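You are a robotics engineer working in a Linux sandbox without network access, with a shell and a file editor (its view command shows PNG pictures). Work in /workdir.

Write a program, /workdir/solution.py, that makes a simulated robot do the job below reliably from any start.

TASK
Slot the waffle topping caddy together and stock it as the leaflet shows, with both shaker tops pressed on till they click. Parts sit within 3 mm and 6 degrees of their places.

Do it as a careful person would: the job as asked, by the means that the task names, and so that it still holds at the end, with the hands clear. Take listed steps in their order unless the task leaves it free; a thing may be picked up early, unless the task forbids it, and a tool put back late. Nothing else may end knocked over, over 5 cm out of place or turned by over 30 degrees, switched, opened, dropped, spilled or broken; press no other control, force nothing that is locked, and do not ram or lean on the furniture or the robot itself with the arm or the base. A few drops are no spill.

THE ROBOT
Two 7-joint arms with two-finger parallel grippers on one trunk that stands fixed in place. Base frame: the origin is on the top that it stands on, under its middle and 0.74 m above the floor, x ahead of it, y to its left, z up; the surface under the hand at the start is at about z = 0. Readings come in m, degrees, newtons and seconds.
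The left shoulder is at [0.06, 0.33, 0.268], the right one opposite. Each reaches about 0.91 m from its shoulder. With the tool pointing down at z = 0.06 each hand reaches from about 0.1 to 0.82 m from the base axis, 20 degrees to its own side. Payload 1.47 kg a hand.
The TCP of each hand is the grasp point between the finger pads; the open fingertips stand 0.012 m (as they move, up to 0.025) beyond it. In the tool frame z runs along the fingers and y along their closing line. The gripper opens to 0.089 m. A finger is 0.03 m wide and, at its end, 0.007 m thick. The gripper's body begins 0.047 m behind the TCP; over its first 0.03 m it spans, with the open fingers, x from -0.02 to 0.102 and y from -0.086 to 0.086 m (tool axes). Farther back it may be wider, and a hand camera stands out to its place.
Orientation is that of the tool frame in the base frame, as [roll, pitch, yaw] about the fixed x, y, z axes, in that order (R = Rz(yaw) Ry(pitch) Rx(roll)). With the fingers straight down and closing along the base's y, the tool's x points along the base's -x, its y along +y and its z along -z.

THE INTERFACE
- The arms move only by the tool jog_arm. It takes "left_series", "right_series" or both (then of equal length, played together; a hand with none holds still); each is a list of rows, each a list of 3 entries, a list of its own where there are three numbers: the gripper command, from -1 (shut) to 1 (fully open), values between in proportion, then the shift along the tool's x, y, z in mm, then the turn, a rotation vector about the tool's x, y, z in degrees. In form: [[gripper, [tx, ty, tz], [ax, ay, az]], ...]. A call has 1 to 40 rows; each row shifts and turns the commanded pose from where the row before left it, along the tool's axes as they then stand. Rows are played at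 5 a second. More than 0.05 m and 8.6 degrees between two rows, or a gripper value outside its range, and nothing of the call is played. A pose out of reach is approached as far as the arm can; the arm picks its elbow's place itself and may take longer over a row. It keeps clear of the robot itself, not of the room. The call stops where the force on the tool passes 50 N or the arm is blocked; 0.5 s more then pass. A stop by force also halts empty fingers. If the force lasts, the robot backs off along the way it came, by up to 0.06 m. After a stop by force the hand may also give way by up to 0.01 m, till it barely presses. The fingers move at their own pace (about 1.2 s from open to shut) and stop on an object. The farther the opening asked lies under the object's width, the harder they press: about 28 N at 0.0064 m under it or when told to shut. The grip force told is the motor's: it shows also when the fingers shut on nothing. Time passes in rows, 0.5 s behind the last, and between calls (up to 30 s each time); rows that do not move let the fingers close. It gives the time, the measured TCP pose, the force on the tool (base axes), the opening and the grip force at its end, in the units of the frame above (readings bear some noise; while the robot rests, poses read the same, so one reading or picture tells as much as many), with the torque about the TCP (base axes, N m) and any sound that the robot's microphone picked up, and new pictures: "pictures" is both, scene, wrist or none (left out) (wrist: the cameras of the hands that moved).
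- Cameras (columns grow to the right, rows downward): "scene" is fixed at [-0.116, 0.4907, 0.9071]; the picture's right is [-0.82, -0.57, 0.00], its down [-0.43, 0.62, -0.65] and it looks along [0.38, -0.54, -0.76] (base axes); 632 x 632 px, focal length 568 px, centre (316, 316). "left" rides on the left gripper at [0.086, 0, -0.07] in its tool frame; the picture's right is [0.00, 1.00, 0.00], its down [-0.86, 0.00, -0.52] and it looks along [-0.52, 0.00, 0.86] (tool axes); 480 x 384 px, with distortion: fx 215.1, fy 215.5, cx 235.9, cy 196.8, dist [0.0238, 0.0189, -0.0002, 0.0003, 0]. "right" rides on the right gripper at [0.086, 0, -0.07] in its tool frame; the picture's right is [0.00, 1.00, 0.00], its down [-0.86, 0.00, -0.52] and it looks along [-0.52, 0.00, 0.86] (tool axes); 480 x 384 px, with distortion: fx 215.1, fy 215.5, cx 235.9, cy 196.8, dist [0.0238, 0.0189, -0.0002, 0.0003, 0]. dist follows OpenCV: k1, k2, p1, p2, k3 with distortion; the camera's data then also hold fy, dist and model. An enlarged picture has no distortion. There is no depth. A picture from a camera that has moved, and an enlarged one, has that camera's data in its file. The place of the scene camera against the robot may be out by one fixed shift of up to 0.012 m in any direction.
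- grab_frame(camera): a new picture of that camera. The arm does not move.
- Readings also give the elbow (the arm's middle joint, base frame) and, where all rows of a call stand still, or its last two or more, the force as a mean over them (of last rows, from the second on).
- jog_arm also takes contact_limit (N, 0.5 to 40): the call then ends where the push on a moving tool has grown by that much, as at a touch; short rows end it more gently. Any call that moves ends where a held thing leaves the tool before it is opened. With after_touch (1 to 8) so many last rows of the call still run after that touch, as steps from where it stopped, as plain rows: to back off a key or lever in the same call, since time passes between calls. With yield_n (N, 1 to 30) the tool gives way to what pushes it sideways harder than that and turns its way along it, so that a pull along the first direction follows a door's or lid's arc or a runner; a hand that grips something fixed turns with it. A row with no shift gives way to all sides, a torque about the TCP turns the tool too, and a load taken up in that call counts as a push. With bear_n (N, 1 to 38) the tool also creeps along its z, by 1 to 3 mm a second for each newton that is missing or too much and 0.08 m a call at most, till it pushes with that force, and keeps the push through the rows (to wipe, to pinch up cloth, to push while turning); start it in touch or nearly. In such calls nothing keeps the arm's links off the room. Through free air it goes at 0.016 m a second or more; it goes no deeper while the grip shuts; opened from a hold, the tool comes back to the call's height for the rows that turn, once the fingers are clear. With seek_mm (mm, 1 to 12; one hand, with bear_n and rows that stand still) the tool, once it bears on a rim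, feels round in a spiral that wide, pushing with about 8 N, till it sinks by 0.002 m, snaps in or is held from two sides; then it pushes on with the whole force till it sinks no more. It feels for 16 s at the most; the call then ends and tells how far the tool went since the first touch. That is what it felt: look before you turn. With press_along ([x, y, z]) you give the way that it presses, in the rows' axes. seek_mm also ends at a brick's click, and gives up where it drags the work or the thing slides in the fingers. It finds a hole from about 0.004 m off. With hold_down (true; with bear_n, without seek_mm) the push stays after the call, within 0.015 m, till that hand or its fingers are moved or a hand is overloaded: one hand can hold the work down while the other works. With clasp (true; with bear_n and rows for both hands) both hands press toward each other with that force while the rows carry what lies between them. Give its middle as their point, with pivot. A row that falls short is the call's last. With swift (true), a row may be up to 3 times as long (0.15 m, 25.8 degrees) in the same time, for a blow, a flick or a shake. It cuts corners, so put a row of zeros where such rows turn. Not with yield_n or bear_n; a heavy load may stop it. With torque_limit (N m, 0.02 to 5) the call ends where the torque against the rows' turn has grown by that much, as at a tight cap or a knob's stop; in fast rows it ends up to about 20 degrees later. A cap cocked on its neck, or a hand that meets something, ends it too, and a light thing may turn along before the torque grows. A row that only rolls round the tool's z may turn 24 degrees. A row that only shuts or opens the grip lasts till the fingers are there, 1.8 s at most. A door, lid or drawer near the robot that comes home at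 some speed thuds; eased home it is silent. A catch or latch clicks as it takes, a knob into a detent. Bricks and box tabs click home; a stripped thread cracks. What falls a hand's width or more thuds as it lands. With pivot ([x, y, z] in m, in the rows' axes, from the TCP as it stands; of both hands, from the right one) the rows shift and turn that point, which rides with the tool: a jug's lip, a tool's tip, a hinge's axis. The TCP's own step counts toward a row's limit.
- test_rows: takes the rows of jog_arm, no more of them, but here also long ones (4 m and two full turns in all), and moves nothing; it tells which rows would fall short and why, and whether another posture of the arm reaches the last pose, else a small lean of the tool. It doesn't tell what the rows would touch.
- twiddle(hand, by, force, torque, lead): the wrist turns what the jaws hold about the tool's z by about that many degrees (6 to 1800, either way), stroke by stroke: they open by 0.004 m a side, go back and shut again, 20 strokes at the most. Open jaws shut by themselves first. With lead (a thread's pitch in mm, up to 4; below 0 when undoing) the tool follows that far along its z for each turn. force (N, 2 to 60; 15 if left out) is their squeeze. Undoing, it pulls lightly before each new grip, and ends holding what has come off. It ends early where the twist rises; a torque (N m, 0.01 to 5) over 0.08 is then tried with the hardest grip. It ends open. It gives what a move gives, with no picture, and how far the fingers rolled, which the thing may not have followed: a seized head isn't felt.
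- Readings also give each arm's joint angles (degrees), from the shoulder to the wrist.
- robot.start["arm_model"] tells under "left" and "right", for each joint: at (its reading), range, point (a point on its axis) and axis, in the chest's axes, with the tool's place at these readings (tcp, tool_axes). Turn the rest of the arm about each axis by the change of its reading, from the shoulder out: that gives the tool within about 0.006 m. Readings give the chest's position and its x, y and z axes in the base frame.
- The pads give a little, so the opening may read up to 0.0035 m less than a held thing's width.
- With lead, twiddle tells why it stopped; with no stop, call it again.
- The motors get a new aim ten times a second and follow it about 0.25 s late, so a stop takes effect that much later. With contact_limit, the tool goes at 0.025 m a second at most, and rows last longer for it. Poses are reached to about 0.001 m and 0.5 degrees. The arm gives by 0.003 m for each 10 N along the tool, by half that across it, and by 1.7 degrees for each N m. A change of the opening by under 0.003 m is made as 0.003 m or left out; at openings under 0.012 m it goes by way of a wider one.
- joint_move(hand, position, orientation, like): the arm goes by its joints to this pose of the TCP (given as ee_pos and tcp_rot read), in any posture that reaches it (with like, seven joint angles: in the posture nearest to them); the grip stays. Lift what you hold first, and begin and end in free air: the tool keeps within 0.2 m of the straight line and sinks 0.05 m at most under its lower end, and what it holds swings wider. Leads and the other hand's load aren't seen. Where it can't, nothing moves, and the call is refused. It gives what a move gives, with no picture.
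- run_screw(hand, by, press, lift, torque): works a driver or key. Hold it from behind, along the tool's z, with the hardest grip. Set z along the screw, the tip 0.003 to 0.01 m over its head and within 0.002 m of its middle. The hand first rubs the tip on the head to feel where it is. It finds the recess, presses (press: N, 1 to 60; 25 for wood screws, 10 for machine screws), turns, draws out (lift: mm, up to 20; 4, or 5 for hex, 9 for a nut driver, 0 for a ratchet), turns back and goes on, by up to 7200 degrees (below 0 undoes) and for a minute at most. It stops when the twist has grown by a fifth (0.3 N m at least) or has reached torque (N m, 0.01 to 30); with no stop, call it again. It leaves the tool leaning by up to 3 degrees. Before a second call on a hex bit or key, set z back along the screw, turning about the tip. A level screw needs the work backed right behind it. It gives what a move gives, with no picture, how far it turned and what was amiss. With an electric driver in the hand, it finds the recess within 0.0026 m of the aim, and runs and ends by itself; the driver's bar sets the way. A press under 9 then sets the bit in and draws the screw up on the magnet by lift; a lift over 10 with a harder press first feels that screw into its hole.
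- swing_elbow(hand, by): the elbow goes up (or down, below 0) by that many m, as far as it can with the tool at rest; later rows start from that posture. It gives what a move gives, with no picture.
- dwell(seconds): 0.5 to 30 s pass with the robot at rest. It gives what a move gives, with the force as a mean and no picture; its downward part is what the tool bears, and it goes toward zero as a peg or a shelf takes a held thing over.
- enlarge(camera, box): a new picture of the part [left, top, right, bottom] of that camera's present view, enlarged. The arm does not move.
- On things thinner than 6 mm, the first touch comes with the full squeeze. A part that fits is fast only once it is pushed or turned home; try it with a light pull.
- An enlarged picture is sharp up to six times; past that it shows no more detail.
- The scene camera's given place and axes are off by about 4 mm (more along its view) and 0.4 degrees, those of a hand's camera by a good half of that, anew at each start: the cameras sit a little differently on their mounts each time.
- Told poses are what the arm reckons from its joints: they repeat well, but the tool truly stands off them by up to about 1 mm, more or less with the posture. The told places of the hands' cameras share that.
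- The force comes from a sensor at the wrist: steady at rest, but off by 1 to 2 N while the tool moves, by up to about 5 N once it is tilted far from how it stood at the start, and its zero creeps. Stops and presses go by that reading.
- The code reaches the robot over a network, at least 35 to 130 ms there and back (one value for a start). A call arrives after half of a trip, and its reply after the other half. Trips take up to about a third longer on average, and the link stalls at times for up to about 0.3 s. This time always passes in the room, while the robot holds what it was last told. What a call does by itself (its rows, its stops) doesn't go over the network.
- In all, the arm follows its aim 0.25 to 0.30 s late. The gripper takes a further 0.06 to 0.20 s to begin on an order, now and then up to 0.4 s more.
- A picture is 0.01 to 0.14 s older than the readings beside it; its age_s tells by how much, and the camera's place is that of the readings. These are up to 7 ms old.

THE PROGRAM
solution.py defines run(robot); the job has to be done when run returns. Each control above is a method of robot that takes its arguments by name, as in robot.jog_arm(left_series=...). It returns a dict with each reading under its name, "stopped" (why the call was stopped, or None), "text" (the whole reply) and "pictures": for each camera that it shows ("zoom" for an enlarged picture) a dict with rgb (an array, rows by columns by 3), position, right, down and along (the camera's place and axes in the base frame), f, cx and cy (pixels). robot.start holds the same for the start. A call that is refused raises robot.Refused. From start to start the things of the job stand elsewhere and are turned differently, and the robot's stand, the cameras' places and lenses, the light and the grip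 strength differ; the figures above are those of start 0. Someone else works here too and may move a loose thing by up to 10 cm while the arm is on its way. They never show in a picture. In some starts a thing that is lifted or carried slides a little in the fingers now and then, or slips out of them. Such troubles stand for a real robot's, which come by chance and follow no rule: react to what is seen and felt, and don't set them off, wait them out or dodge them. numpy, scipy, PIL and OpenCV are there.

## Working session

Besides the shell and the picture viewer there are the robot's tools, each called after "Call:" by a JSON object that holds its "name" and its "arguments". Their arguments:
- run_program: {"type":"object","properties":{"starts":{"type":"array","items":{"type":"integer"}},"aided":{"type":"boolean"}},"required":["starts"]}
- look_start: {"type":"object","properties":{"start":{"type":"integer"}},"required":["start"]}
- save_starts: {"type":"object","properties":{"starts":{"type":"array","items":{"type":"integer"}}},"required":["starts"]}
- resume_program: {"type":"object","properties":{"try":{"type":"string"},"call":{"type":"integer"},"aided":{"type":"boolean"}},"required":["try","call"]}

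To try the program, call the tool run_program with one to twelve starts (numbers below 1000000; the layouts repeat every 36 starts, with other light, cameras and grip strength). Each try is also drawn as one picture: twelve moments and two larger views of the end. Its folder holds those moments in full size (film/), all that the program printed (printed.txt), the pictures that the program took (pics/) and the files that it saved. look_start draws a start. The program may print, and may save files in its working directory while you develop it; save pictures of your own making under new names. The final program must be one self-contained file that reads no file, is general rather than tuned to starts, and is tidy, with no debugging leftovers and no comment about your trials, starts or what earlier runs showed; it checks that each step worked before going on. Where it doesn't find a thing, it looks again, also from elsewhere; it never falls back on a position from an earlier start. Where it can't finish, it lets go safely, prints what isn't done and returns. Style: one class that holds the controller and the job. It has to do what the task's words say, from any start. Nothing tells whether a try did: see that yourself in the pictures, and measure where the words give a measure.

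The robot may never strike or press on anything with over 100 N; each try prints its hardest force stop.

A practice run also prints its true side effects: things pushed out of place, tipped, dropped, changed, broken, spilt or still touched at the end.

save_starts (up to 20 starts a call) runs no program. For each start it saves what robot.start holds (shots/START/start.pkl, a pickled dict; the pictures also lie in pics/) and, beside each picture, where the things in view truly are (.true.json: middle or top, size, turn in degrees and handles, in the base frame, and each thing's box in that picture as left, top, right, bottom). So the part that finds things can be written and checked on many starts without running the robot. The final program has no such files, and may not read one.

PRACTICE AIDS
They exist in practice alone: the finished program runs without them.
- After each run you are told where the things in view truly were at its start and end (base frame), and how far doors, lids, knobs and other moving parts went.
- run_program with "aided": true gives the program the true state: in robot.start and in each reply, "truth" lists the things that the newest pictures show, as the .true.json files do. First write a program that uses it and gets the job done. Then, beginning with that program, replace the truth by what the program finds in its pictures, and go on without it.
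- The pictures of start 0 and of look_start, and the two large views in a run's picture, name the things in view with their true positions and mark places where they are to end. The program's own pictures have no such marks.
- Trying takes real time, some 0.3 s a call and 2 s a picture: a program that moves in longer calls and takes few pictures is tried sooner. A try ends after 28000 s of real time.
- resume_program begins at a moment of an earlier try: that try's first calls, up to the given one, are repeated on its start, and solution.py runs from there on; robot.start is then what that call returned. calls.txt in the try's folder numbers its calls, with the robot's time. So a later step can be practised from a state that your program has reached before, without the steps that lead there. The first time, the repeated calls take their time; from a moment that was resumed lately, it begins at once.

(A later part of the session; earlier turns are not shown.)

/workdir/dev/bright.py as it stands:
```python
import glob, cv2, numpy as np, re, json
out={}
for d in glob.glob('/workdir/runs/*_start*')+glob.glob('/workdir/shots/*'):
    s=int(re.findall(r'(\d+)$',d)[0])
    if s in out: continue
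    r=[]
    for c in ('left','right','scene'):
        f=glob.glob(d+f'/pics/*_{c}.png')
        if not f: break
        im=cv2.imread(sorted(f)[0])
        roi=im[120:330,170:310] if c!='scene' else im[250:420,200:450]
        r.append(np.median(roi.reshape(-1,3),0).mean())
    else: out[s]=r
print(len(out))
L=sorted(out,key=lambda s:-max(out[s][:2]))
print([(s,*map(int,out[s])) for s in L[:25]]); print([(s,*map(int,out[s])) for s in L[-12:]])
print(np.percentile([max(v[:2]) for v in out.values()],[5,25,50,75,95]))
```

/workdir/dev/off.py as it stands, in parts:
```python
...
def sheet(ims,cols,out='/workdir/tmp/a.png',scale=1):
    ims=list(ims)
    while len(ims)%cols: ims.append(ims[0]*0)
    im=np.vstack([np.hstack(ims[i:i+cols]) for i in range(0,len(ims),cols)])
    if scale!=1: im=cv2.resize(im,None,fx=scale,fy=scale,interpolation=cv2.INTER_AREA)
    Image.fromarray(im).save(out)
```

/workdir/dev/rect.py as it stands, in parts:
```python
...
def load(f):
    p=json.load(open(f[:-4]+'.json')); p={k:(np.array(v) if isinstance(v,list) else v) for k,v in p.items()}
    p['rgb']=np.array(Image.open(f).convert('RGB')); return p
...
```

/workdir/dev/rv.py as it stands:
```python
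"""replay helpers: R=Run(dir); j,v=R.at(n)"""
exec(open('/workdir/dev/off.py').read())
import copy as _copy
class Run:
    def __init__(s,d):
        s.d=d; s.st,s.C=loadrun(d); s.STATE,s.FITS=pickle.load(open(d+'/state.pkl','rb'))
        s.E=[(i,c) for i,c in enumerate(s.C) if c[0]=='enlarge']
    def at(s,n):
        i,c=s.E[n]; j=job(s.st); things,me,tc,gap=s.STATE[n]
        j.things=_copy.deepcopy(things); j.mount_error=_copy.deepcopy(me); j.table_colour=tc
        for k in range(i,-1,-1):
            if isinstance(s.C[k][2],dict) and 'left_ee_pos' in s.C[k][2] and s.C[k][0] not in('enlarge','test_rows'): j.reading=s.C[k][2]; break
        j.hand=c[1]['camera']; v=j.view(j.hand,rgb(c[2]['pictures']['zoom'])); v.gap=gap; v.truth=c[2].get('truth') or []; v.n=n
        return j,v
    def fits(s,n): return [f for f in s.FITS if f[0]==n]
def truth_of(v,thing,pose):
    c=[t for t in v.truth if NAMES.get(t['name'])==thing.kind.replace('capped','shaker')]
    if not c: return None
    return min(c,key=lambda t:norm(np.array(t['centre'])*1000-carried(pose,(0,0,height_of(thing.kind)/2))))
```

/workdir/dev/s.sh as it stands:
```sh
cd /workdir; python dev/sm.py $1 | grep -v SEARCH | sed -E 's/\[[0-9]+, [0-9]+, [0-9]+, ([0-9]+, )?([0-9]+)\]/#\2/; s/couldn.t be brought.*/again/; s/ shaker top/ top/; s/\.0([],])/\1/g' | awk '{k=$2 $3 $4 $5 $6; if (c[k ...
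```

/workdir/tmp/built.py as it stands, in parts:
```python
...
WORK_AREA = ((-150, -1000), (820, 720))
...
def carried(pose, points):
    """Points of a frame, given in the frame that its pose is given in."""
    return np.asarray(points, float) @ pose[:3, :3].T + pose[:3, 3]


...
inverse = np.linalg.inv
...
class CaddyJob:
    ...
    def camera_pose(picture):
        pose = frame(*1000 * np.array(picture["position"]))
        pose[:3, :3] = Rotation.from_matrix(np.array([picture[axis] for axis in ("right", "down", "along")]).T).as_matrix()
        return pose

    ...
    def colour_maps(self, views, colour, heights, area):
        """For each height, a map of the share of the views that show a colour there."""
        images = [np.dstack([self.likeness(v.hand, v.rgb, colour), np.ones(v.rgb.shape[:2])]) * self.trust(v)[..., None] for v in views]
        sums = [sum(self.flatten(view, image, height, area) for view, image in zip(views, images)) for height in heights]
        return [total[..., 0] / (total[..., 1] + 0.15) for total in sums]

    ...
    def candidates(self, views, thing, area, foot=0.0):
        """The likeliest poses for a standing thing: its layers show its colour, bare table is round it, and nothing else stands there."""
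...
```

Call:
{"name": "save_starts", "arguments": {"starts": [1040,1041,1042,1043,1044,1045,1046,1047,1048,1049,1050,1051,1052,1053,1054,1055,1056,1057,1058,1059]}}

```text
shots/1040: start.pkl, pics/000_scene.true.json, pics/000_right.true.json, pics/000_left.true.json
shots/1041: start.pkl, pics/000_scene.true.json, pics/000_right.true.json, pics/000_left.true.json
shots/1042: start.pkl, pics/000_scene.true.json, pics/000_right.true.json, pics/000_left.true.json
shots/1043: start.pkl, pics/000_scene.true.json, pics/000_right.true.json, pics/000_left.true.json
shots/1044: start.pkl, pics/000_scene.true.json, pics/000_right.true.json, pics/000_left.true.json
shots/1045: start.pkl, pics/000_scene.true.json, pics/000_right.true.json, pics/000_left.true.json
shots/1046: start.pkl, pics/000_scene.true.json, pics/000_right.true.json, pics/000_left.true.json
shots/1047: start.pkl, pics/000_scene.true.json, pics/000_right.true.json, pics/000_left.true.json
shots/1048: start.pkl, pics/000_scene.true.json, pics/000_right.true.json, pics/000_left.true.json
shots/1049: start.pkl, pics/000_scene.true.json, pics/000_right.true.json, pics/000_left.true.json
shots/1050: start.pkl, pics/000_scene.true.json, pics/000_right.true.json, pics/000_left.true.json
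shots/1051: start.pkl, pics/000_scene.true.json, pics/000_right.true.json, pics/000_left.true.json
shots/1052: start.pkl, pics/000_scene.true.json, pics/000_right.true.json, pics/000_left.true.json
shots/1053: start.pkl, pics/000_scene.true.json, pics/000_right.true.json, pics/000_left.true.json
shots/1054: start.pkl, pics/000_scene.true.json, pics/000_right.true.json, pics/000_left.true.json
shots/1055: start.pkl, pics/000_scene.true.json, pics/000_right.true.json, pics/000_left.true.json
shots/1056: start.pkl, pics/000_scene.true.json, pics/000_right.true.json, pics/000_left.true.json
shots/1057: start.pkl, pics/000_scene.true.json, pics/000_right.true.json, pics/000_left.true.json
shots/1058: start.pkl, pics/000_scene.true.json, pics/000_right.true.json, pics/000_left.true.json
shots/1059: start.pkl, pics/000_scene.true.json, pics/000_right.true.json, pics/000_left.true.json
```

Call:
{"name": "save_starts", "arguments": {"starts": [1060,1061,1062,1063,1064,1065,1066,1067,1068,1069,1070,1071,1072,1073,1074,1075,1076,1077,1078,1079]}}

```text
shots/1060: start.pkl, pics/000_scene.true.json, pics/000_right.true.json, pics/000_left.true.json
shots/1061: start.pkl, pics/000_scene.true.json, pics/000_right.true.json, pics/000_left.true.json
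shots/1062: start.pkl, pics/000_scene.true.json, pics/000_right.true.json, pics/000_left.true.json
shots/1063: start.pkl, pics/000_scene.true.json, pics/000_right.true.json, pics/000_left.true.json
shots/1064: start.pkl, pics/000_scene.true.json, pics/000_right.true.json, pics/000_left.true.json
shots/1065: start.pkl, pics/000_scene.true.json, pics/000_right.true.json, pics/000_left.true.json
shots/1066: start.pkl, pics/000_scene.true.json, pics/000_right.true.json, pics/000_left.true.json
shots/1067: start.pkl, pics/000_scene.true.json, pics/000_right.true.json, pics/000_left.true.json
shots/1068: start.pkl, pics/000_scene.true.json, pics/000_right.true.json, pics/000_left.true.json
shots/1069: start.pkl, pics/000_scene.true.json, pics/000_right.true.json, pics/000_left.true.json
shots/1070: start.pkl, pics/000_scene.true.json, pics/000_right.true.json, pics/000_left.true.json
shots/1071: start.pkl, pics/000_scene.true.json, pics/000_right.true.json, pics/000_left.true.json
shots/1072: start.pkl, pics/000_scene.true.json, pics/000_right.true.json, pics/000_left.true.json
shots/1073: start.pkl, pics/000_scene.true.json, pics/000_right.true.json, pics/000_left.true.json
shots/1074: start.pkl, pics/000_scene.true.json, pics/000_right.true.json, pics/000_left.true.json
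shots/1075: start.pkl, pics/000_scene.true.json, pics/000_right.true.json, pics/000_left.true.json
shots/1076: start.pkl, pics/000_scene.true.json, pics/000_right.true.json, pics/000_left.true.json
shots/1077: start.pkl, pics/000_scene.true.json, pics/000_right.true.json, pics/000_left.true.json
shots/1078: start.pkl, pics/000_scene.true.json, pics/000_right.true.json, pics/000_left.true.json
shots/1079: start.pkl, pics/000_scene.true.json, pics/000_right.true.json, pics/000_left.true.json
```

Call:
{"name": "save_starts", "arguments": {"starts": [1080,1081,1082,1083,1084,1085,1086,1087,1088,1089,1090,1091,1092,1093,1094,1095,1096,1097,1098,1099]}}

```text
shots/1080: start.pkl, pics/000_scene.true.json, pics/000_right.true.json, pics/000_left.true.json
shots/1081: start.pkl, pics/000_scene.true.json, pics/000_right.true.json, pics/000_left.true.json
shots/1082: start.pkl, pics/000_scene.true.json, pics/000_right.true.json, pics/000_left.true.json
shots/1083: start.pkl, pics/000_scene.true.json, pics/000_right.true.json, pics/000_left.true.json
shots/1084: start.pkl, pics/000_scene.true.json, pics/000_right.true.json, pics/000_left.true.json
shots/1085: start.pkl, pics/000_scene.true.json, pics/000_right.true.json, pics/000_left.true.json
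shots/1086: start.pkl, pics/000_scene.true.json, pics/000_right.true.json, pics/000_left.true.json
shots/1087: start.pkl, pics/000_scene.true.json, pics/000_right.true.json, pics/000_left.true.json
shots/1088: start.pkl, pics/000_scene.true.json, pics/000_right.true.json, pics/000_left.true.json
shots/1089: start.pkl, pics/000_scene.true.json, pics/000_right.true.json, pics/000_left.true.json
shots/1090: start.pkl, pics/000_scene.true.json, pics/000_right.true.json, pics/000_left.true.json
shots/1091: start.pkl, pics/000_scene.true.json, pics/000_right.true.json, pics/000_left.true.json
shots/1092: start.pkl, pics/000_scene.true.json, pics/000_right.true.json, pics/000_left.true.json
shots/1093: start.pkl, pics/000_scene.true.json, pics/000_right.true.json, pics/000_left.true.json
shots/1094: start.pkl, pics/000_scene.true.json, pics/000_right.true.json, pics/000_left.true.json
shots/1095: start.pkl, pics/000_scene.true.json, pics/000_right.true.json, pics/000_left.true.json
shots/1096: start.pkl, pics/000_scene.true.json, pics/000_right.true.json, pics/000_left.true.json
shots/1097: start.pkl, pics/000_scene.true.json, pics/000_right.true.json, pics/000_left.true.json
shots/1098: start.pkl, pics/000_scene.true.json, pics/000_right.true.json, pics/000_left.true.json
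shots/1099: start.pkl, pics/000_scene.true.json, pics/000_right.true.json, pics/000_left.true.json
```

Call:
{"name": "save_starts", "arguments": {"starts": [1100,1101,1102,1103,1104,1105,1106,1107,1108,1109,1110,1111,1112,1113,1114,1115,1116,1117,1118,1119]}}

```text
shots/1100: start.pkl, pics/000_scene.true.json, pics/000_right.true.json, pics/000_left.true.json
shots/1101: start.pkl, pics/000_scene.true.json, pics/000_right.true.json, pics/000_left.true.json
shots/1102: start.pkl, pics/000_scene.true.json, pics/000_right.true.json, pics/000_left.true.json
shots/1103: start.pkl, pics/000_scene.true.json, pics/000_right.true.json, pics/000_left.true.json
shots/1104: start.pkl, pics/000_scene.true.json, pics/000_right.true.json, pics/000_left.true.json
shots/1105: start.pkl, pics/000_scene.true.json, pics/000_right.true.json, pics/000_left.true.json
shots/1106: start.pkl, pics/000_scene.true.json, pics/000_right.true.json, pics/000_left.true.json
shots/1107: start.pkl, pics/000_scene.true.json, pics/000_right.true.json, pics/000_left.true.json
shots/1108: start.pkl, pics/000_scene.true.json, pics/000_right.true.json, pics/000_left.true.json
shots/1109: start.pkl, pics/000_scene.true.json, pics/000_right.true.json, pics/000_left.true.json
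shots/1110: start.pkl, pics/000_scene.true.json, pics/000_right.true.json, pics/000_left.true.json
shots/1111: start.pkl, pics/000_scene.true.json, pics/000_right.true.json, pics/000_left.true.json
shots/1112: start.pkl, pics/000_scene.true.json, pics/000_right.true.json, pics/000_left.true.json
shots/1113: start.pkl, pics/000_scene.true.json, pics/000_right.true.json, pics/000_left.true.json
shots/1114: start.pkl, pics/000_scene.true.json, pics/000_right.true.json, pics/000_left.true.json
shots/1115: start.pkl, pics/000_scene.true.json, pics/000_right.true.json, pics/000_left.true.json
shots/1116: start.pkl, pics/000_scene.true.json, pics/000_right.true.json, pics/000_left.true.json
shots/1117: start.pkl, pics/000_scene.true.json, pics/000_right.true.json, pics/000_left.true.json
shots/1118: start.pkl, pics/000_scene.true.json, pics/000_right.true.json, pics/000_left.true.json
shots/1119: start.pkl, pics/000_scene.true.json, pics/000_right.true.json, pics/000_left.true.json
```

Call:
{"name": "save_starts", "arguments": {"starts": [1120,1121,1122,1123,1124,1125,1126,1127,1128,1129,1130,1131,1132,1133,1134,1135,1136,1137,1138,1139]}}

```text
shots/1120: start.pkl, pics/000_scene.true.json, pics/000_right.true.json, pics/000_left.true.json
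shots/1121: start.pkl, pics/000_scene.true.json, pics/000_right.true.json, pics/000_left.true.json
shots/1122: start.pkl, pics/000_scene.true.json, pics/000_right.true.json, pics/000_left.true.json
shots/1123: start.pkl, pics/000_scene.true.json, pics/000_right.true.json, pics/000_left.true.json
shots/1124: start.pkl, pics/000_scene.true.json, pics/000_right.true.json, pics/000_left.true.json
shots/1125: start.pkl, pics/000_scene.true.json, pics/000_right.true.json, pics/000_left.true.json
shots/1126: start.pkl, pics/000_scene.true.json, pics/000_right.true.json, pics/000_left.true.json
shots/1127: start.pkl, pics/000_scene.true.json, pics/000_right.true.json, pics/000_left.true.json
shots/1128: start.pkl, pics/000_scene.true.json, pics/000_right.true.json, pics/000_left.true.json
shots/1129: start.pkl, pics/000_scene.true.json, pics/000_right.true.json, pics/000_left.true.json
shots/1130: start.pkl, pics/000_scene.true.json, pics/000_right.true.json, pics/000_left.true.json
shots/1131: start.pkl, pics/000_scene.true.json, pics/000_right.true.json, pics/000_left.true.json
shots/1132: start.pkl, pics/000_scene.true.json, pics/000_right.true.json, pics/000_left.true.json
shots/1133: start.pkl, pics/000_scene.true.json, pics/000_right.true.json, pics/000_left.true.json
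shots/1134: start.pkl, pics/000_scene.true.json, pics/000_right.true.json, pics/000_left.true.json
shots/1135: start.pkl, pics/000_scene.true.json, pics/000_right.true.json, pics/000_left.true.json
shots/1136: start.pkl, pics/000_scene.true.json, pics/000_right.true.json, pics/000_left.true.json
shots/1137: start.pkl, pics/000_scene.true.json, pics/000_right.true.json, pics/000_left.true.json
shots/1138: start.pkl, pics/000_scene.true.json, pics/000_right.true.json, pics/000_left.true.json
shots/1139: start.pkl, pics/000_scene.true.json, pics/000_right.true.json, pics/000_left.true.json
```

```bash
cd /workdir && cat >> dev/bright.py <<'EOF'
L=sorted(out,key=lambda s:min(out[s][:2])); print('dark',[(s,*map(int,out[s])) for s in L[:10]])
L=sorted(out,key=lambda s:out[s][2]); print('scene',[(s,int(out[s][2])) for s in L[:6]+L[-8:]])
EOF
python dev/bright.py
```

```text
260
[(122, 159, 253, 92), (73, 203, 127, 97), (1026, 146, 198, 121), (124, 137, 195, 110), (100, 110, 192, 123), (2, 189, 163, 135), (49, 187, 124, 134), (1045, 187, 122, 178), (1086, 185, 155, 113), (102, 159, 184, 123), (1098, 161, 183, 131), (51, 170, 183, 103), (40, 181, 156, 116), (1110, 164, 180, 121), (1038, 149, 180, 121), (97, 179, 169, 148), (6, 178, 151, 115), (111, 177, 162, 143), (1135, 125, 177, 140), (1128, 176, 133, 122), (1033, 169, 176, 100), (1062, 176, 154, 119), (15, 168, 176, 102), (1059, 148, 175, 96), (54, 128, 175, 105)]
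[(21, 127, 120, 112), (1125, 121, 127, 88), (1058, 126, 123, 81), (1077, 125, 123, 134), (1101, 121, 117, 117), (1032, 120, 112, 89), (80, 120, 118, 96), (105, 116, 119, 103), (1079, 118, 119, 110), (1080, 118, 118, 109), (1034, 118, 113, 60), (1107, 117, 92, 74)]
[127.96666667 141.33333333 150.33333333 161.41666667 180.38333333]
dark [(1107, 117, 92, 74), (61, 152, 103, 146), (33, 139, 109, 101), (10, 109, 137, 96), (96, 110, 165, 72), (1116, 110, 128, 97), (113, 157, 110, 81), (100, 110, 192, 123), (9, 111, 144, 110), (101, 112, 137, 132)]
scene [(1000, 50), (1034, 60), (1072, 64), (1027, 66), (116, 72), (96, 72), (1124, 144), (106, 144), (61, 146), (1035, 146), (97, 148), (92, 153), (1045, 178), (91, 194)]
```

```bash
cd /workdir && grep -n "force" runs/042_start121/log.txt | cut -c1-250 | head; n=$(grep -n "force" runs/042_start121/log.txt | head -1 | cut -d: -f1); sed -n "$((n-8)),$((n+6))p" runs/042_start121/log.txt | cut -c1-220; bash dev/s.sh 042 | grep -v EXAMINE | cut -c1-260 | tail -18; cat dev/t26.py
```

```text
== 042_start127 done 17 taps 4 1590 s ['2332']
   313 TROUBLE DROPPED second divider tip=False
   350 FREE second divider
   397 TROUBLE the second divider again
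   472 TROUBLE the board slipped out of the left hand
   696 TROUBLE the caramel bottle has slid in the left hand
   743 TROUBLE the caramel bottle slipped out of the right hand
   774 FREE caramel bottle
   804 TROUBLE there is no room to set the caramel bottle down
   905 TROUBLE DROPPED sprinkles jar tip=False
   938 FREE sprinkles jar
   993 TROUBLE the sprinkles jar again
   1296 TROUBLE DROPPED second top tip=False
   1331 FREE second top
   1371 TROUBLE the second top again
   1402 FREE second top
   1452 TROUBLE the second top again
   cros -0.5,0.0 z8 | cros 0.5,-0.0 z8 | hand 0,0.0 z8 | topp 1,-0.0 z128 | suga 2,0.3 z8 | cinn 0,0.3 z8 | stra -1,-0.3 z8 | cara 0,-0.3 z8 | spri -0,0.3 z8 | blue 0,0.7 z8 | shak 0,0.3 z83 | shak 2,0.3 z83
exec(open('/workdir/dev/rv.py').read())
import time
for d in ('114','116','117','118'):
    R=Run('/workdir/runs/040_start'+d); j,v=R.at(max(R.STATE)); j.things,j.bare_table,_,name=pickle.load(open(f'/workdir/tmp/case{d}.pkl','rb')); th=j.things[name]; t=time.time()
    print(d,[(len(S),len(O),O and (O[0].hand,O[0].index,round(O[0].cost))) for A in j.attitudes(th) for S in [j.free_spots(th,A)] for O in [j.options(th,S,HANDS)]],round(time.time()-t),'s',end=' ')
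    class Stop(Exception): pass
    def use(h):
        f=sys._getframe(1).f_locals; print('drag',h,f['shift'].round(),f['pose'][:2,3].round(),end=' '); raise Stop
    j.use=use; t=time.time()
    try: j.drag(th)
    except Stop: pass
    print(round(time.time()-t),'s')sed: invalid option -- '8'
Usage: sed [OPTION]... {script-only-if-no-other-script} [input-file]...

  -n, --quiet, --silent
                 suppress automatic printing of pattern space
      --debug
                 annotate program execution
  -e script, --expression=script
                 add the script to the commands to be executed
  -f script-file, --file=script-file
                 add the contents of script-file to the commands to be executed
  --follow-symlinks
                 follow symlinks when processing in place
  -i[SUFFIX], --in-place[=SUFFIX]
                 edit files in place (makes backup if SUFFIX supplied)
  -l N, --line-length=N
                 specify the desired line-wrap length for the 'l' command
  --posix
                 disable all GNU extensions.
  -E, -r, --regexp-extended
                 use extended regular expressions in the script
                 (for portability use POSIX -E).
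  -s, --separate
                 consider files as separate rather than as a single,
                 continuous long stream.
      --sandbox
                 operate in sandbox mode (disable e/r/w commands).
  -u, --unbuffered
                 load minimal amounts of data from the input files and flush
                 the output buffers more often
  -z, --null-data
                 separate lines by NUL characters
      --help     display this help and exit
      --version  output version information and exit

If no -e, --expression, -f, or --file option is given, then the first
non-option argument is taken as the sed script to interpret.  All
remaining arguments are names of input files; if no input files are
specified, then the standard input is read.

GNU sed home page: <https://www.gnu.org/software/sed/>.
General help using GNU software: <https://www.gnu.org/gethelp/>.
```

```bash
cd /workdir && python - <<'EOF'
import pickle,numpy as np
st,C=pickle.load(open('runs/042_start121/rec.pkl','rb'))
L=open('runs/042_start121/log.txt').read().split('\n')
for i,c in enumerate(C):
    if isinstance(c[2],dict) and c[2].get('stopped') and 'changed by as much' not in c[2]['stopped']:
        print(i,c[0],c[2]['stopped'][:300])
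        for d in C[i-5:i+5]:
            r=d[2]; h=d[1].get('hand') or ('left' if 'left_series' in d[1] else 'right')
            print('  ',d[0],{k:(np.round(v,2).tolist() if k!='hand' and 'series' not in k and k not in('pictures','camera') else len(v) if 'series' in k else v) for k,v in d[1].items()}, r if not isinstance(r,dict) else (r.get('time_s'),r.get(h+'_ee_pos'),r.get(h+'_tcp_rot'),r.get(h+'_joint angles'),r.get(h+'_contact_force')))
        print('\n'.join(l[:160] for l in L[c[4]-4:c[4]+4]))
EOF
```

```text
1097 joint_move stopped (right hand): the force on the tool passed its limit at 66 N (the readings are from after the stop); the commanded pose is now the measured one
   joint_move {'hand': 'left', 'position': [-0.13, 0.74, 0.42], 'orientation': [180.0, 0.0, 115.0], 'like': [-115.0, -20.0, 0.0, 115.0, -0.0, 75.0, 0.0]} (1743.4, [-0.1291, 0.7381, 0.42], [-179.8, -0.1, 115.0], [-109.7, -2.8, -4.8, 88.4, -0.4, 94.3, 0.4], [0.2, -0.6, -0.7])
   joint_move {'hand': 'right', 'position': [0.29, -0.66, 0.4], 'orientation': [180.0, 0.0, -55.03], 'like': [-54.81, -20.0, 0.0, 115.0, -0.0, 75.0, 0.21]} (1746.4, [0.2902, -0.6572, 0.3998], [-180.0, 0.2, -55.3], [-54.0, -13.4, -0.7, 102.6, -0.2, 90.9, 0.6], [-0.2, -0.4, 0.1])
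   joint_move {'hand': 'right', 'position': [0.46, -0.29, 0.4], 'orientation': [180.0, 0.0, 5.14], 'like': [5.28, -20.0, 0.0, 115.0, -0.0, 75.0, 0.14]} (1749.1, [0.4581, -0.2944, 0.3994], [-179.9, -0.2, 5.2], [5.0, -13.8, 0.0, 103.2, 0.1, 90.4, -0.1], [-0.1, -0.4, -0.1])
   joint_move {'hand': 'right', 'position': [-0.09, -0.12, 0.37], 'orientation': [180.0, 0.0, 125.48], 'like': [125.48, -20.0, 0.0, 115.0, 0.0, 75.0, -0.0]} (1753.0, [-0.0906, -0.1181, 0.3702], [180.0, -0.1, 125.4], [121.4, -41.5, 2.4, 128.6, 1.6, 92.8, -2.0], [-0.1, -0.6, 0.3])
   enlarge {'camera': 'right', 'box': [151, 7, 466, 259]} (None, None, None, None, None)
   joint_move {'hand': 'right', 'position': [0.01, 0.02, 0.37], 'orientation': [180.0, 0.0, 98.34], 'like': [98.34, -20.0, 0.0, 115.0, 0.0, 75.0, -0.0]} (1754.6, [-0.0754, -0.1159, 0.4224], [-164.9, -1.1, 105.9], [102.6, -42.7, 2.3, 121.9, 16.9, 99.7, 1.2], [-0.4, -0.3, 0.3])
   joint_move {'hand': 'right', 'position': [0.1, -0.07, 0.37], 'orientation': [180.0, 0.0, 80.38], 'like': [80.38, -20.0, 0.0, 115.0, 0.0, 75.0, -0.0]} (1755.8, [0.1039, -0.0735, 0.3699], [-179.8, 0.0, 80.4], [82.4, -41.3, -1.4, 128.5, -0.7, 92.8, 0.9], [-0.3, -0.3, 0.2])
   enlarge {'camera': 'right', 'box': [79, 0, 365, 229]} (None, None, None, None, None)
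   joint_move {'hand': 'right', 'position': [0.23, -0.01, 0.37], 'orientation': [180.0, 0.0, 62.42], 'like': [62.42, -20.0, 0.0, 115.0, 0.0, 75.0, -0.0]} (1758.0, [0.2252, -0.0138, 0.37], [-180.0, 0.2, 62.7], [60.8, -22.7, 1.2, 115.9, 0.5, 87.0, -0.7], [-0.1, -0.4, 0.0])
   enlarge {'camera': 'right', 'box': [61, 48, 334, 266]} (None, None, None, None, None)
1728 FREE-DRAG sign [-12.0, -16.0]
PRINT Trying again, as the sign couldn't be brought to its place in one go.
1728 TROUBLE RuntimeError: the sign couldn't be brought to its place in one go
1731 SEARCH sign
REFUSED joint_move it found no way there; nothing moved
1772 EXAMINE sign [291, 292, 293, 294] 4 0.57 slant 90 [116.0, -132.0, 7.0] err [1.0, -0.1, 1.6] -0.1 TILT 90
1777  #295 r see base q0.77 d [0.4, 0.2, 0.0] [0.0, 0.0, -0.0] err [1.2, 0.7, -0.0] -0.1
1777 FREE sign
1138 joint_move stopped (right hand): the arm was blocked (arm near the robot's body); the commanded pose is now the measured one
   joint_move {'hand': 'left', 'position': [-0.13, 0.74, 0.42], 'orientation': [180.0, 0.0, 115.0], 'like': [-115.0, -20.0, 0.0, 115.0, -0.0, 75.0, 0.0]} (1819.0, [-0.1304, 0.7377, 0.4198], [-180.0, 0.1, 114.9], [-108.8, -2.6, -6.0, 88.2, -0.3, 94.6, 0.1], [-0.4, -0.5, -0.3])
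   joint_move {'hand': 'right', 'position': [0.28, -0.66, 0.4], 'orientation': [180.0, 0.0, -56.12], 'like': [-56.1, -20.0, 0.0, 115.0, -0.0, 75.0, 0.02]} (1821.7, [0.2825, -0.6624, 0.4], [-179.9, 0.1, -56.0], [-54.2, -13.5, -1.7, 102.8, -0.3, 90.8, 0.1], [-0.1, -0.2, 0.0])
   joint_move {'hand': 'right', 'position': [0.46, -0.31, 0.4], 'orientation': [180.0, 0.0, 2.66], 'like': [2.67, -20.0, 0.0, 115.0, -0.0, 75.0, 0.01]} (1823.7, [0.4595, -0.3104, 0.4001], [179.9, -0.1, 2.5], [1.9, -13.6, 0.8, 102.9, 0.1, 90.6, 0.1], [-0.3, -0.4, 0.2])
   joint_move {'hand': 'right', 'position': [-0.07, -0.11, 0.37], 'orientation': [180.0, 0.0, 120.22], 'like': [120.22, -20.0, 0.0, 115.0, 0.0, 75.0, -0.0]} (1826.9, [-0.0711, -0.1054, 0.3701], [179.9, -0.1, 120.2], [116.2, -41.5, 2.5, 128.6, 1.5, 92.8, -2.0], [-0.1, -0.4, 0.2])
   enlarge {'camera': 'right', 'box': [158, 0, 473, 252]} (None, None, None, None, None)
   joint_move {'hand': 'right', 'position': [0.03, 0.04, 0.37], 'orientation': [180.0, 0.0, 95.06], 'like': [95.06, -20.0, 0.0, 115.0, 0.0, 75.0, -0.0]} (1828.4, [-0.0878, -0.0859, 0.4325], [-176.5, -10.1, 134.7], [118.4, -40.4, -1.6, 119.9, 5.4, 91.9, -17.4], [-0.6, -0.3, 0.1])
   joint_move {'hand': 'right', 'position': [0.11, -0.08, 0.37], 'orientation': [180.0, 0.0, 77.93], 'like': [77.93, -20.0, 0.0, 115.0, 0.0, 75.0, -0.0]} (1830.2, [0.114, -0.0765, 0.3694], [-179.7, 0.1, 78.0], [75.5, -41.5, 1.4, 128.7, 1.2, 92.8, -1.4], [-0.2, -0.4, 0.0])
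   enlarge {'camera': 'right', 'box': [78, 0, 360, 225]} (None, None, None, None, None)
   joint_move {'hand': 'right', 'position': [0.24, -0.0, 0.37], 'orientation': [180.0, 0.0, 60.8], 'like': [60.8, -20.0, 0.0, 115.0, 0.0, 75.0, -0.0]} (1831.6, [0.2429, -0.0041, 0.37], [-179.9, 0.1, 60.8], [62.9, -19.6, -1.8, 113.3, -0.5, 86.4, 0.4], [-0.3, -0.3, 0.1])
   enlarge {'camera': 'right', 'box': [60, 46, 336, 267]} (None, None, None, None, None)
1804 FREE-DRAG sign [12.0, 16.0]
PRINT Trying again, as the sign couldn't be brought to its place in one go.
1804 TROUBLE RuntimeError: the sign couldn't be brought to its place in one go
1807 SEARCH sign
REFUSED joint_move it found no way there; nothing moved
1845 EXAMINE sign [300, 301, 302, 303] 6 0.54 slant 90 [128.0, -118.0, 8.0] err [0.9, -0.4, 1.4] -0.1 TILT 90
1852  #304 r see base q0.76 d [-0.1, -0.3, 0.0] [0.0, 0.0, 0.0] err [1.1, 0.4, -0.0] -0.1
1852 FREE sign
```

```bash
cd /workdir && cat > dev/t27.py <<'EOF'
exec(open('/workdir/dev/rv.py').read())
ims=[]
def dr(im,cam,f,c):
    im=im.astype(np.uint8).copy()
    for x in (-200,-150,-100,-50,0):
        P=np.array([(x,0,z) for z in range(0,900,100)]); s=carried(inverse(cam),P); ok=s[:,2]>20
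        px=(f*s[ok,:2]/s[ok,2:]+c)
        cv2.polylines(im,[px.round().astype(np.int32)],False,(255,0,0) if x==0 else (0,200,0),1)
        for p in px: cv2.circle(im,tuple(int(v) for v in p),2,(255,255,0),-1)
    return cv2.resize(im,(640,512))
for d,n in (('042_start121',4),('042_start121',291),('042_start125',3)):
    R=Run('/workdir/runs/'+d); j,v=R.at(n); ims.append(dr(v.rgb,v.told,v.f,v.centre))
for d in ('042_start121','042_start122','042_start125'):
    R=Run('/workdir/runs/'+d); p=R.st['pictures']['scene']; print(p['position']); ims.append(dr(p['rgb'],j.camera_pose(p),p['f'],np.array([p['cx'],p['cy']])))
sheet(ims,3)
EOF
python dev/t27.py
```

```text
[-0.46 -0.95  1.59]
[-0.02  0.1   1.12]
[-0.81  1.33  1.56]
```

View /workdir/tmp/a.png

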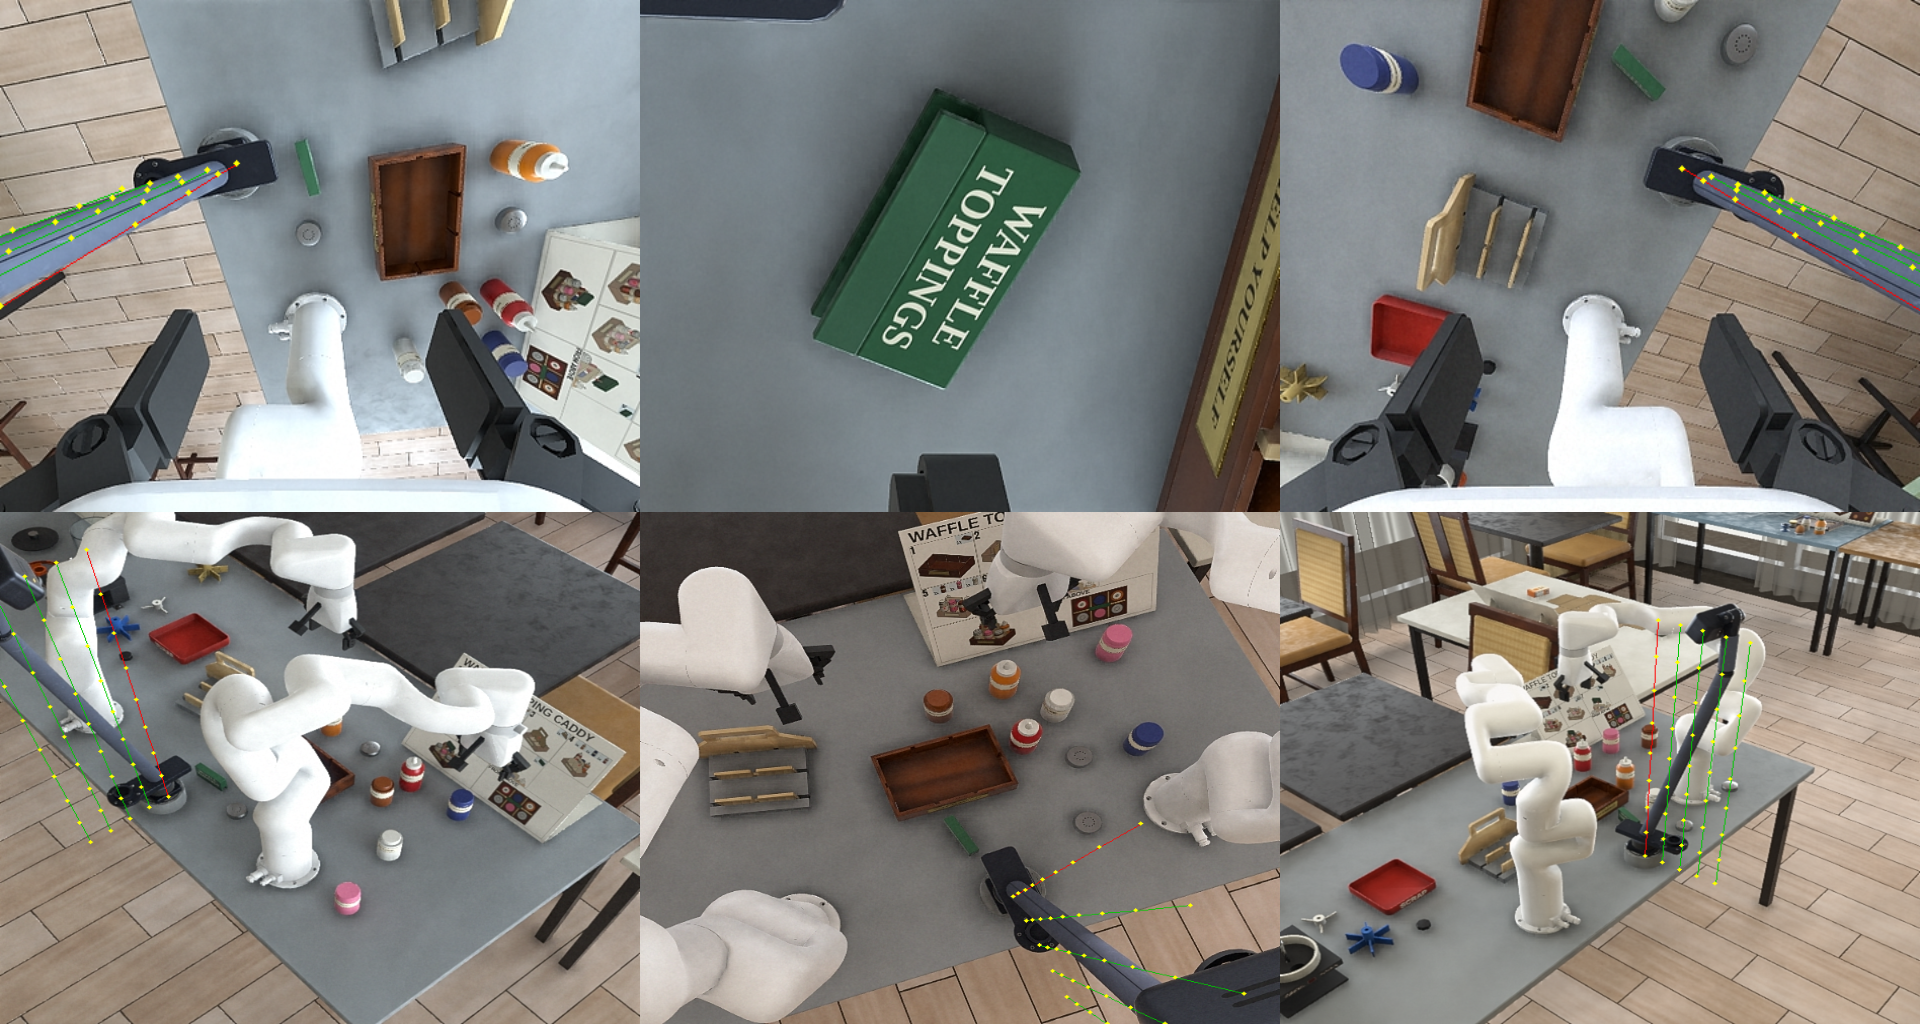

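```bash
cd /workdir && cat dev/ed.py && cat > dev/t28.py <<'EOF'
exec(open('/workdir/dev/rv.py').read())
R=Run('/workdir/runs/042_start122'); N=max(R.STATE)
full=[n for n in range(N+1) if R.E[n][1][1]['box']==[0,0,480,384]]
j,_=R.at(N); V=[R.at(n)[1] for n in full]; print(len(V),{h:np.exp(c)-4 for h,c in j.table_colour.items()}, j.things['leaflet'].pose[:2,3],j.things['leaflet'].lost)
for name in ('sprinkles jar','sugar shaker'):
    for tag,vs in (('all',V),('left4',V[:4]),('left',[v for v in V if v.hand=='left']),('right',[v for v in V if v.hand=='right'])):
        print(name,tag,[p[:2,3].tolist() for p in j.candidates(vs,j.things[name],WORK_AREA)])
ims=[]
for vs in (V,[v for v in V if v.hand=='left']):
    for col,h in (('table',0),('pink',85),('pink',5),('white',84),('cream',0)):
        ims.append(np.dstack([j.colour_maps(vs,col,[h],WORK_AREA)[0]*255]*3).astype(np.uint8))
sheet(ims,5)
EOF
python dev/t28.py
```

```text
def sub(p,a,b):
    p='/workdir/'+(p if '/' in p else 'src/'+p); s=open(p).read(); assert s.count(a)==1,(p,s.count(a),a); open(p,'w').write(s.replace(a,b))
def between(p,a,b,new):
    p='/workdir/'+(p if '/' in p else 'src/'+p); s=open(p).read(); i=s.index(a); k=s.index(b,i+1) if b else len(s); open(p,'w').write(s[:i]+new+s[k:])
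36 {'left': array([164.39, 166.43, 163.47], dtype=float32), 'right': array([253.58, 254.  , 254.  ], dtype=float32)} [0. 0.] True
sprinkles jar all []
sprinkles jar left4 []
sprinkles jar left []
sprinkles jar right []
sugar shaker all []
sugar shaker left4 [[518.0, -100.0], [254.0, -172.0], [402.0, -192.0], [50.0, 660.0], [-18.0, 348.0]]
sugar shaker left [[518.0, -100.0], [502.0, -268.0], [254.0, -172.0], [406.0, -192.0], [314.0, -240.0]]
sugar shaker right []
```

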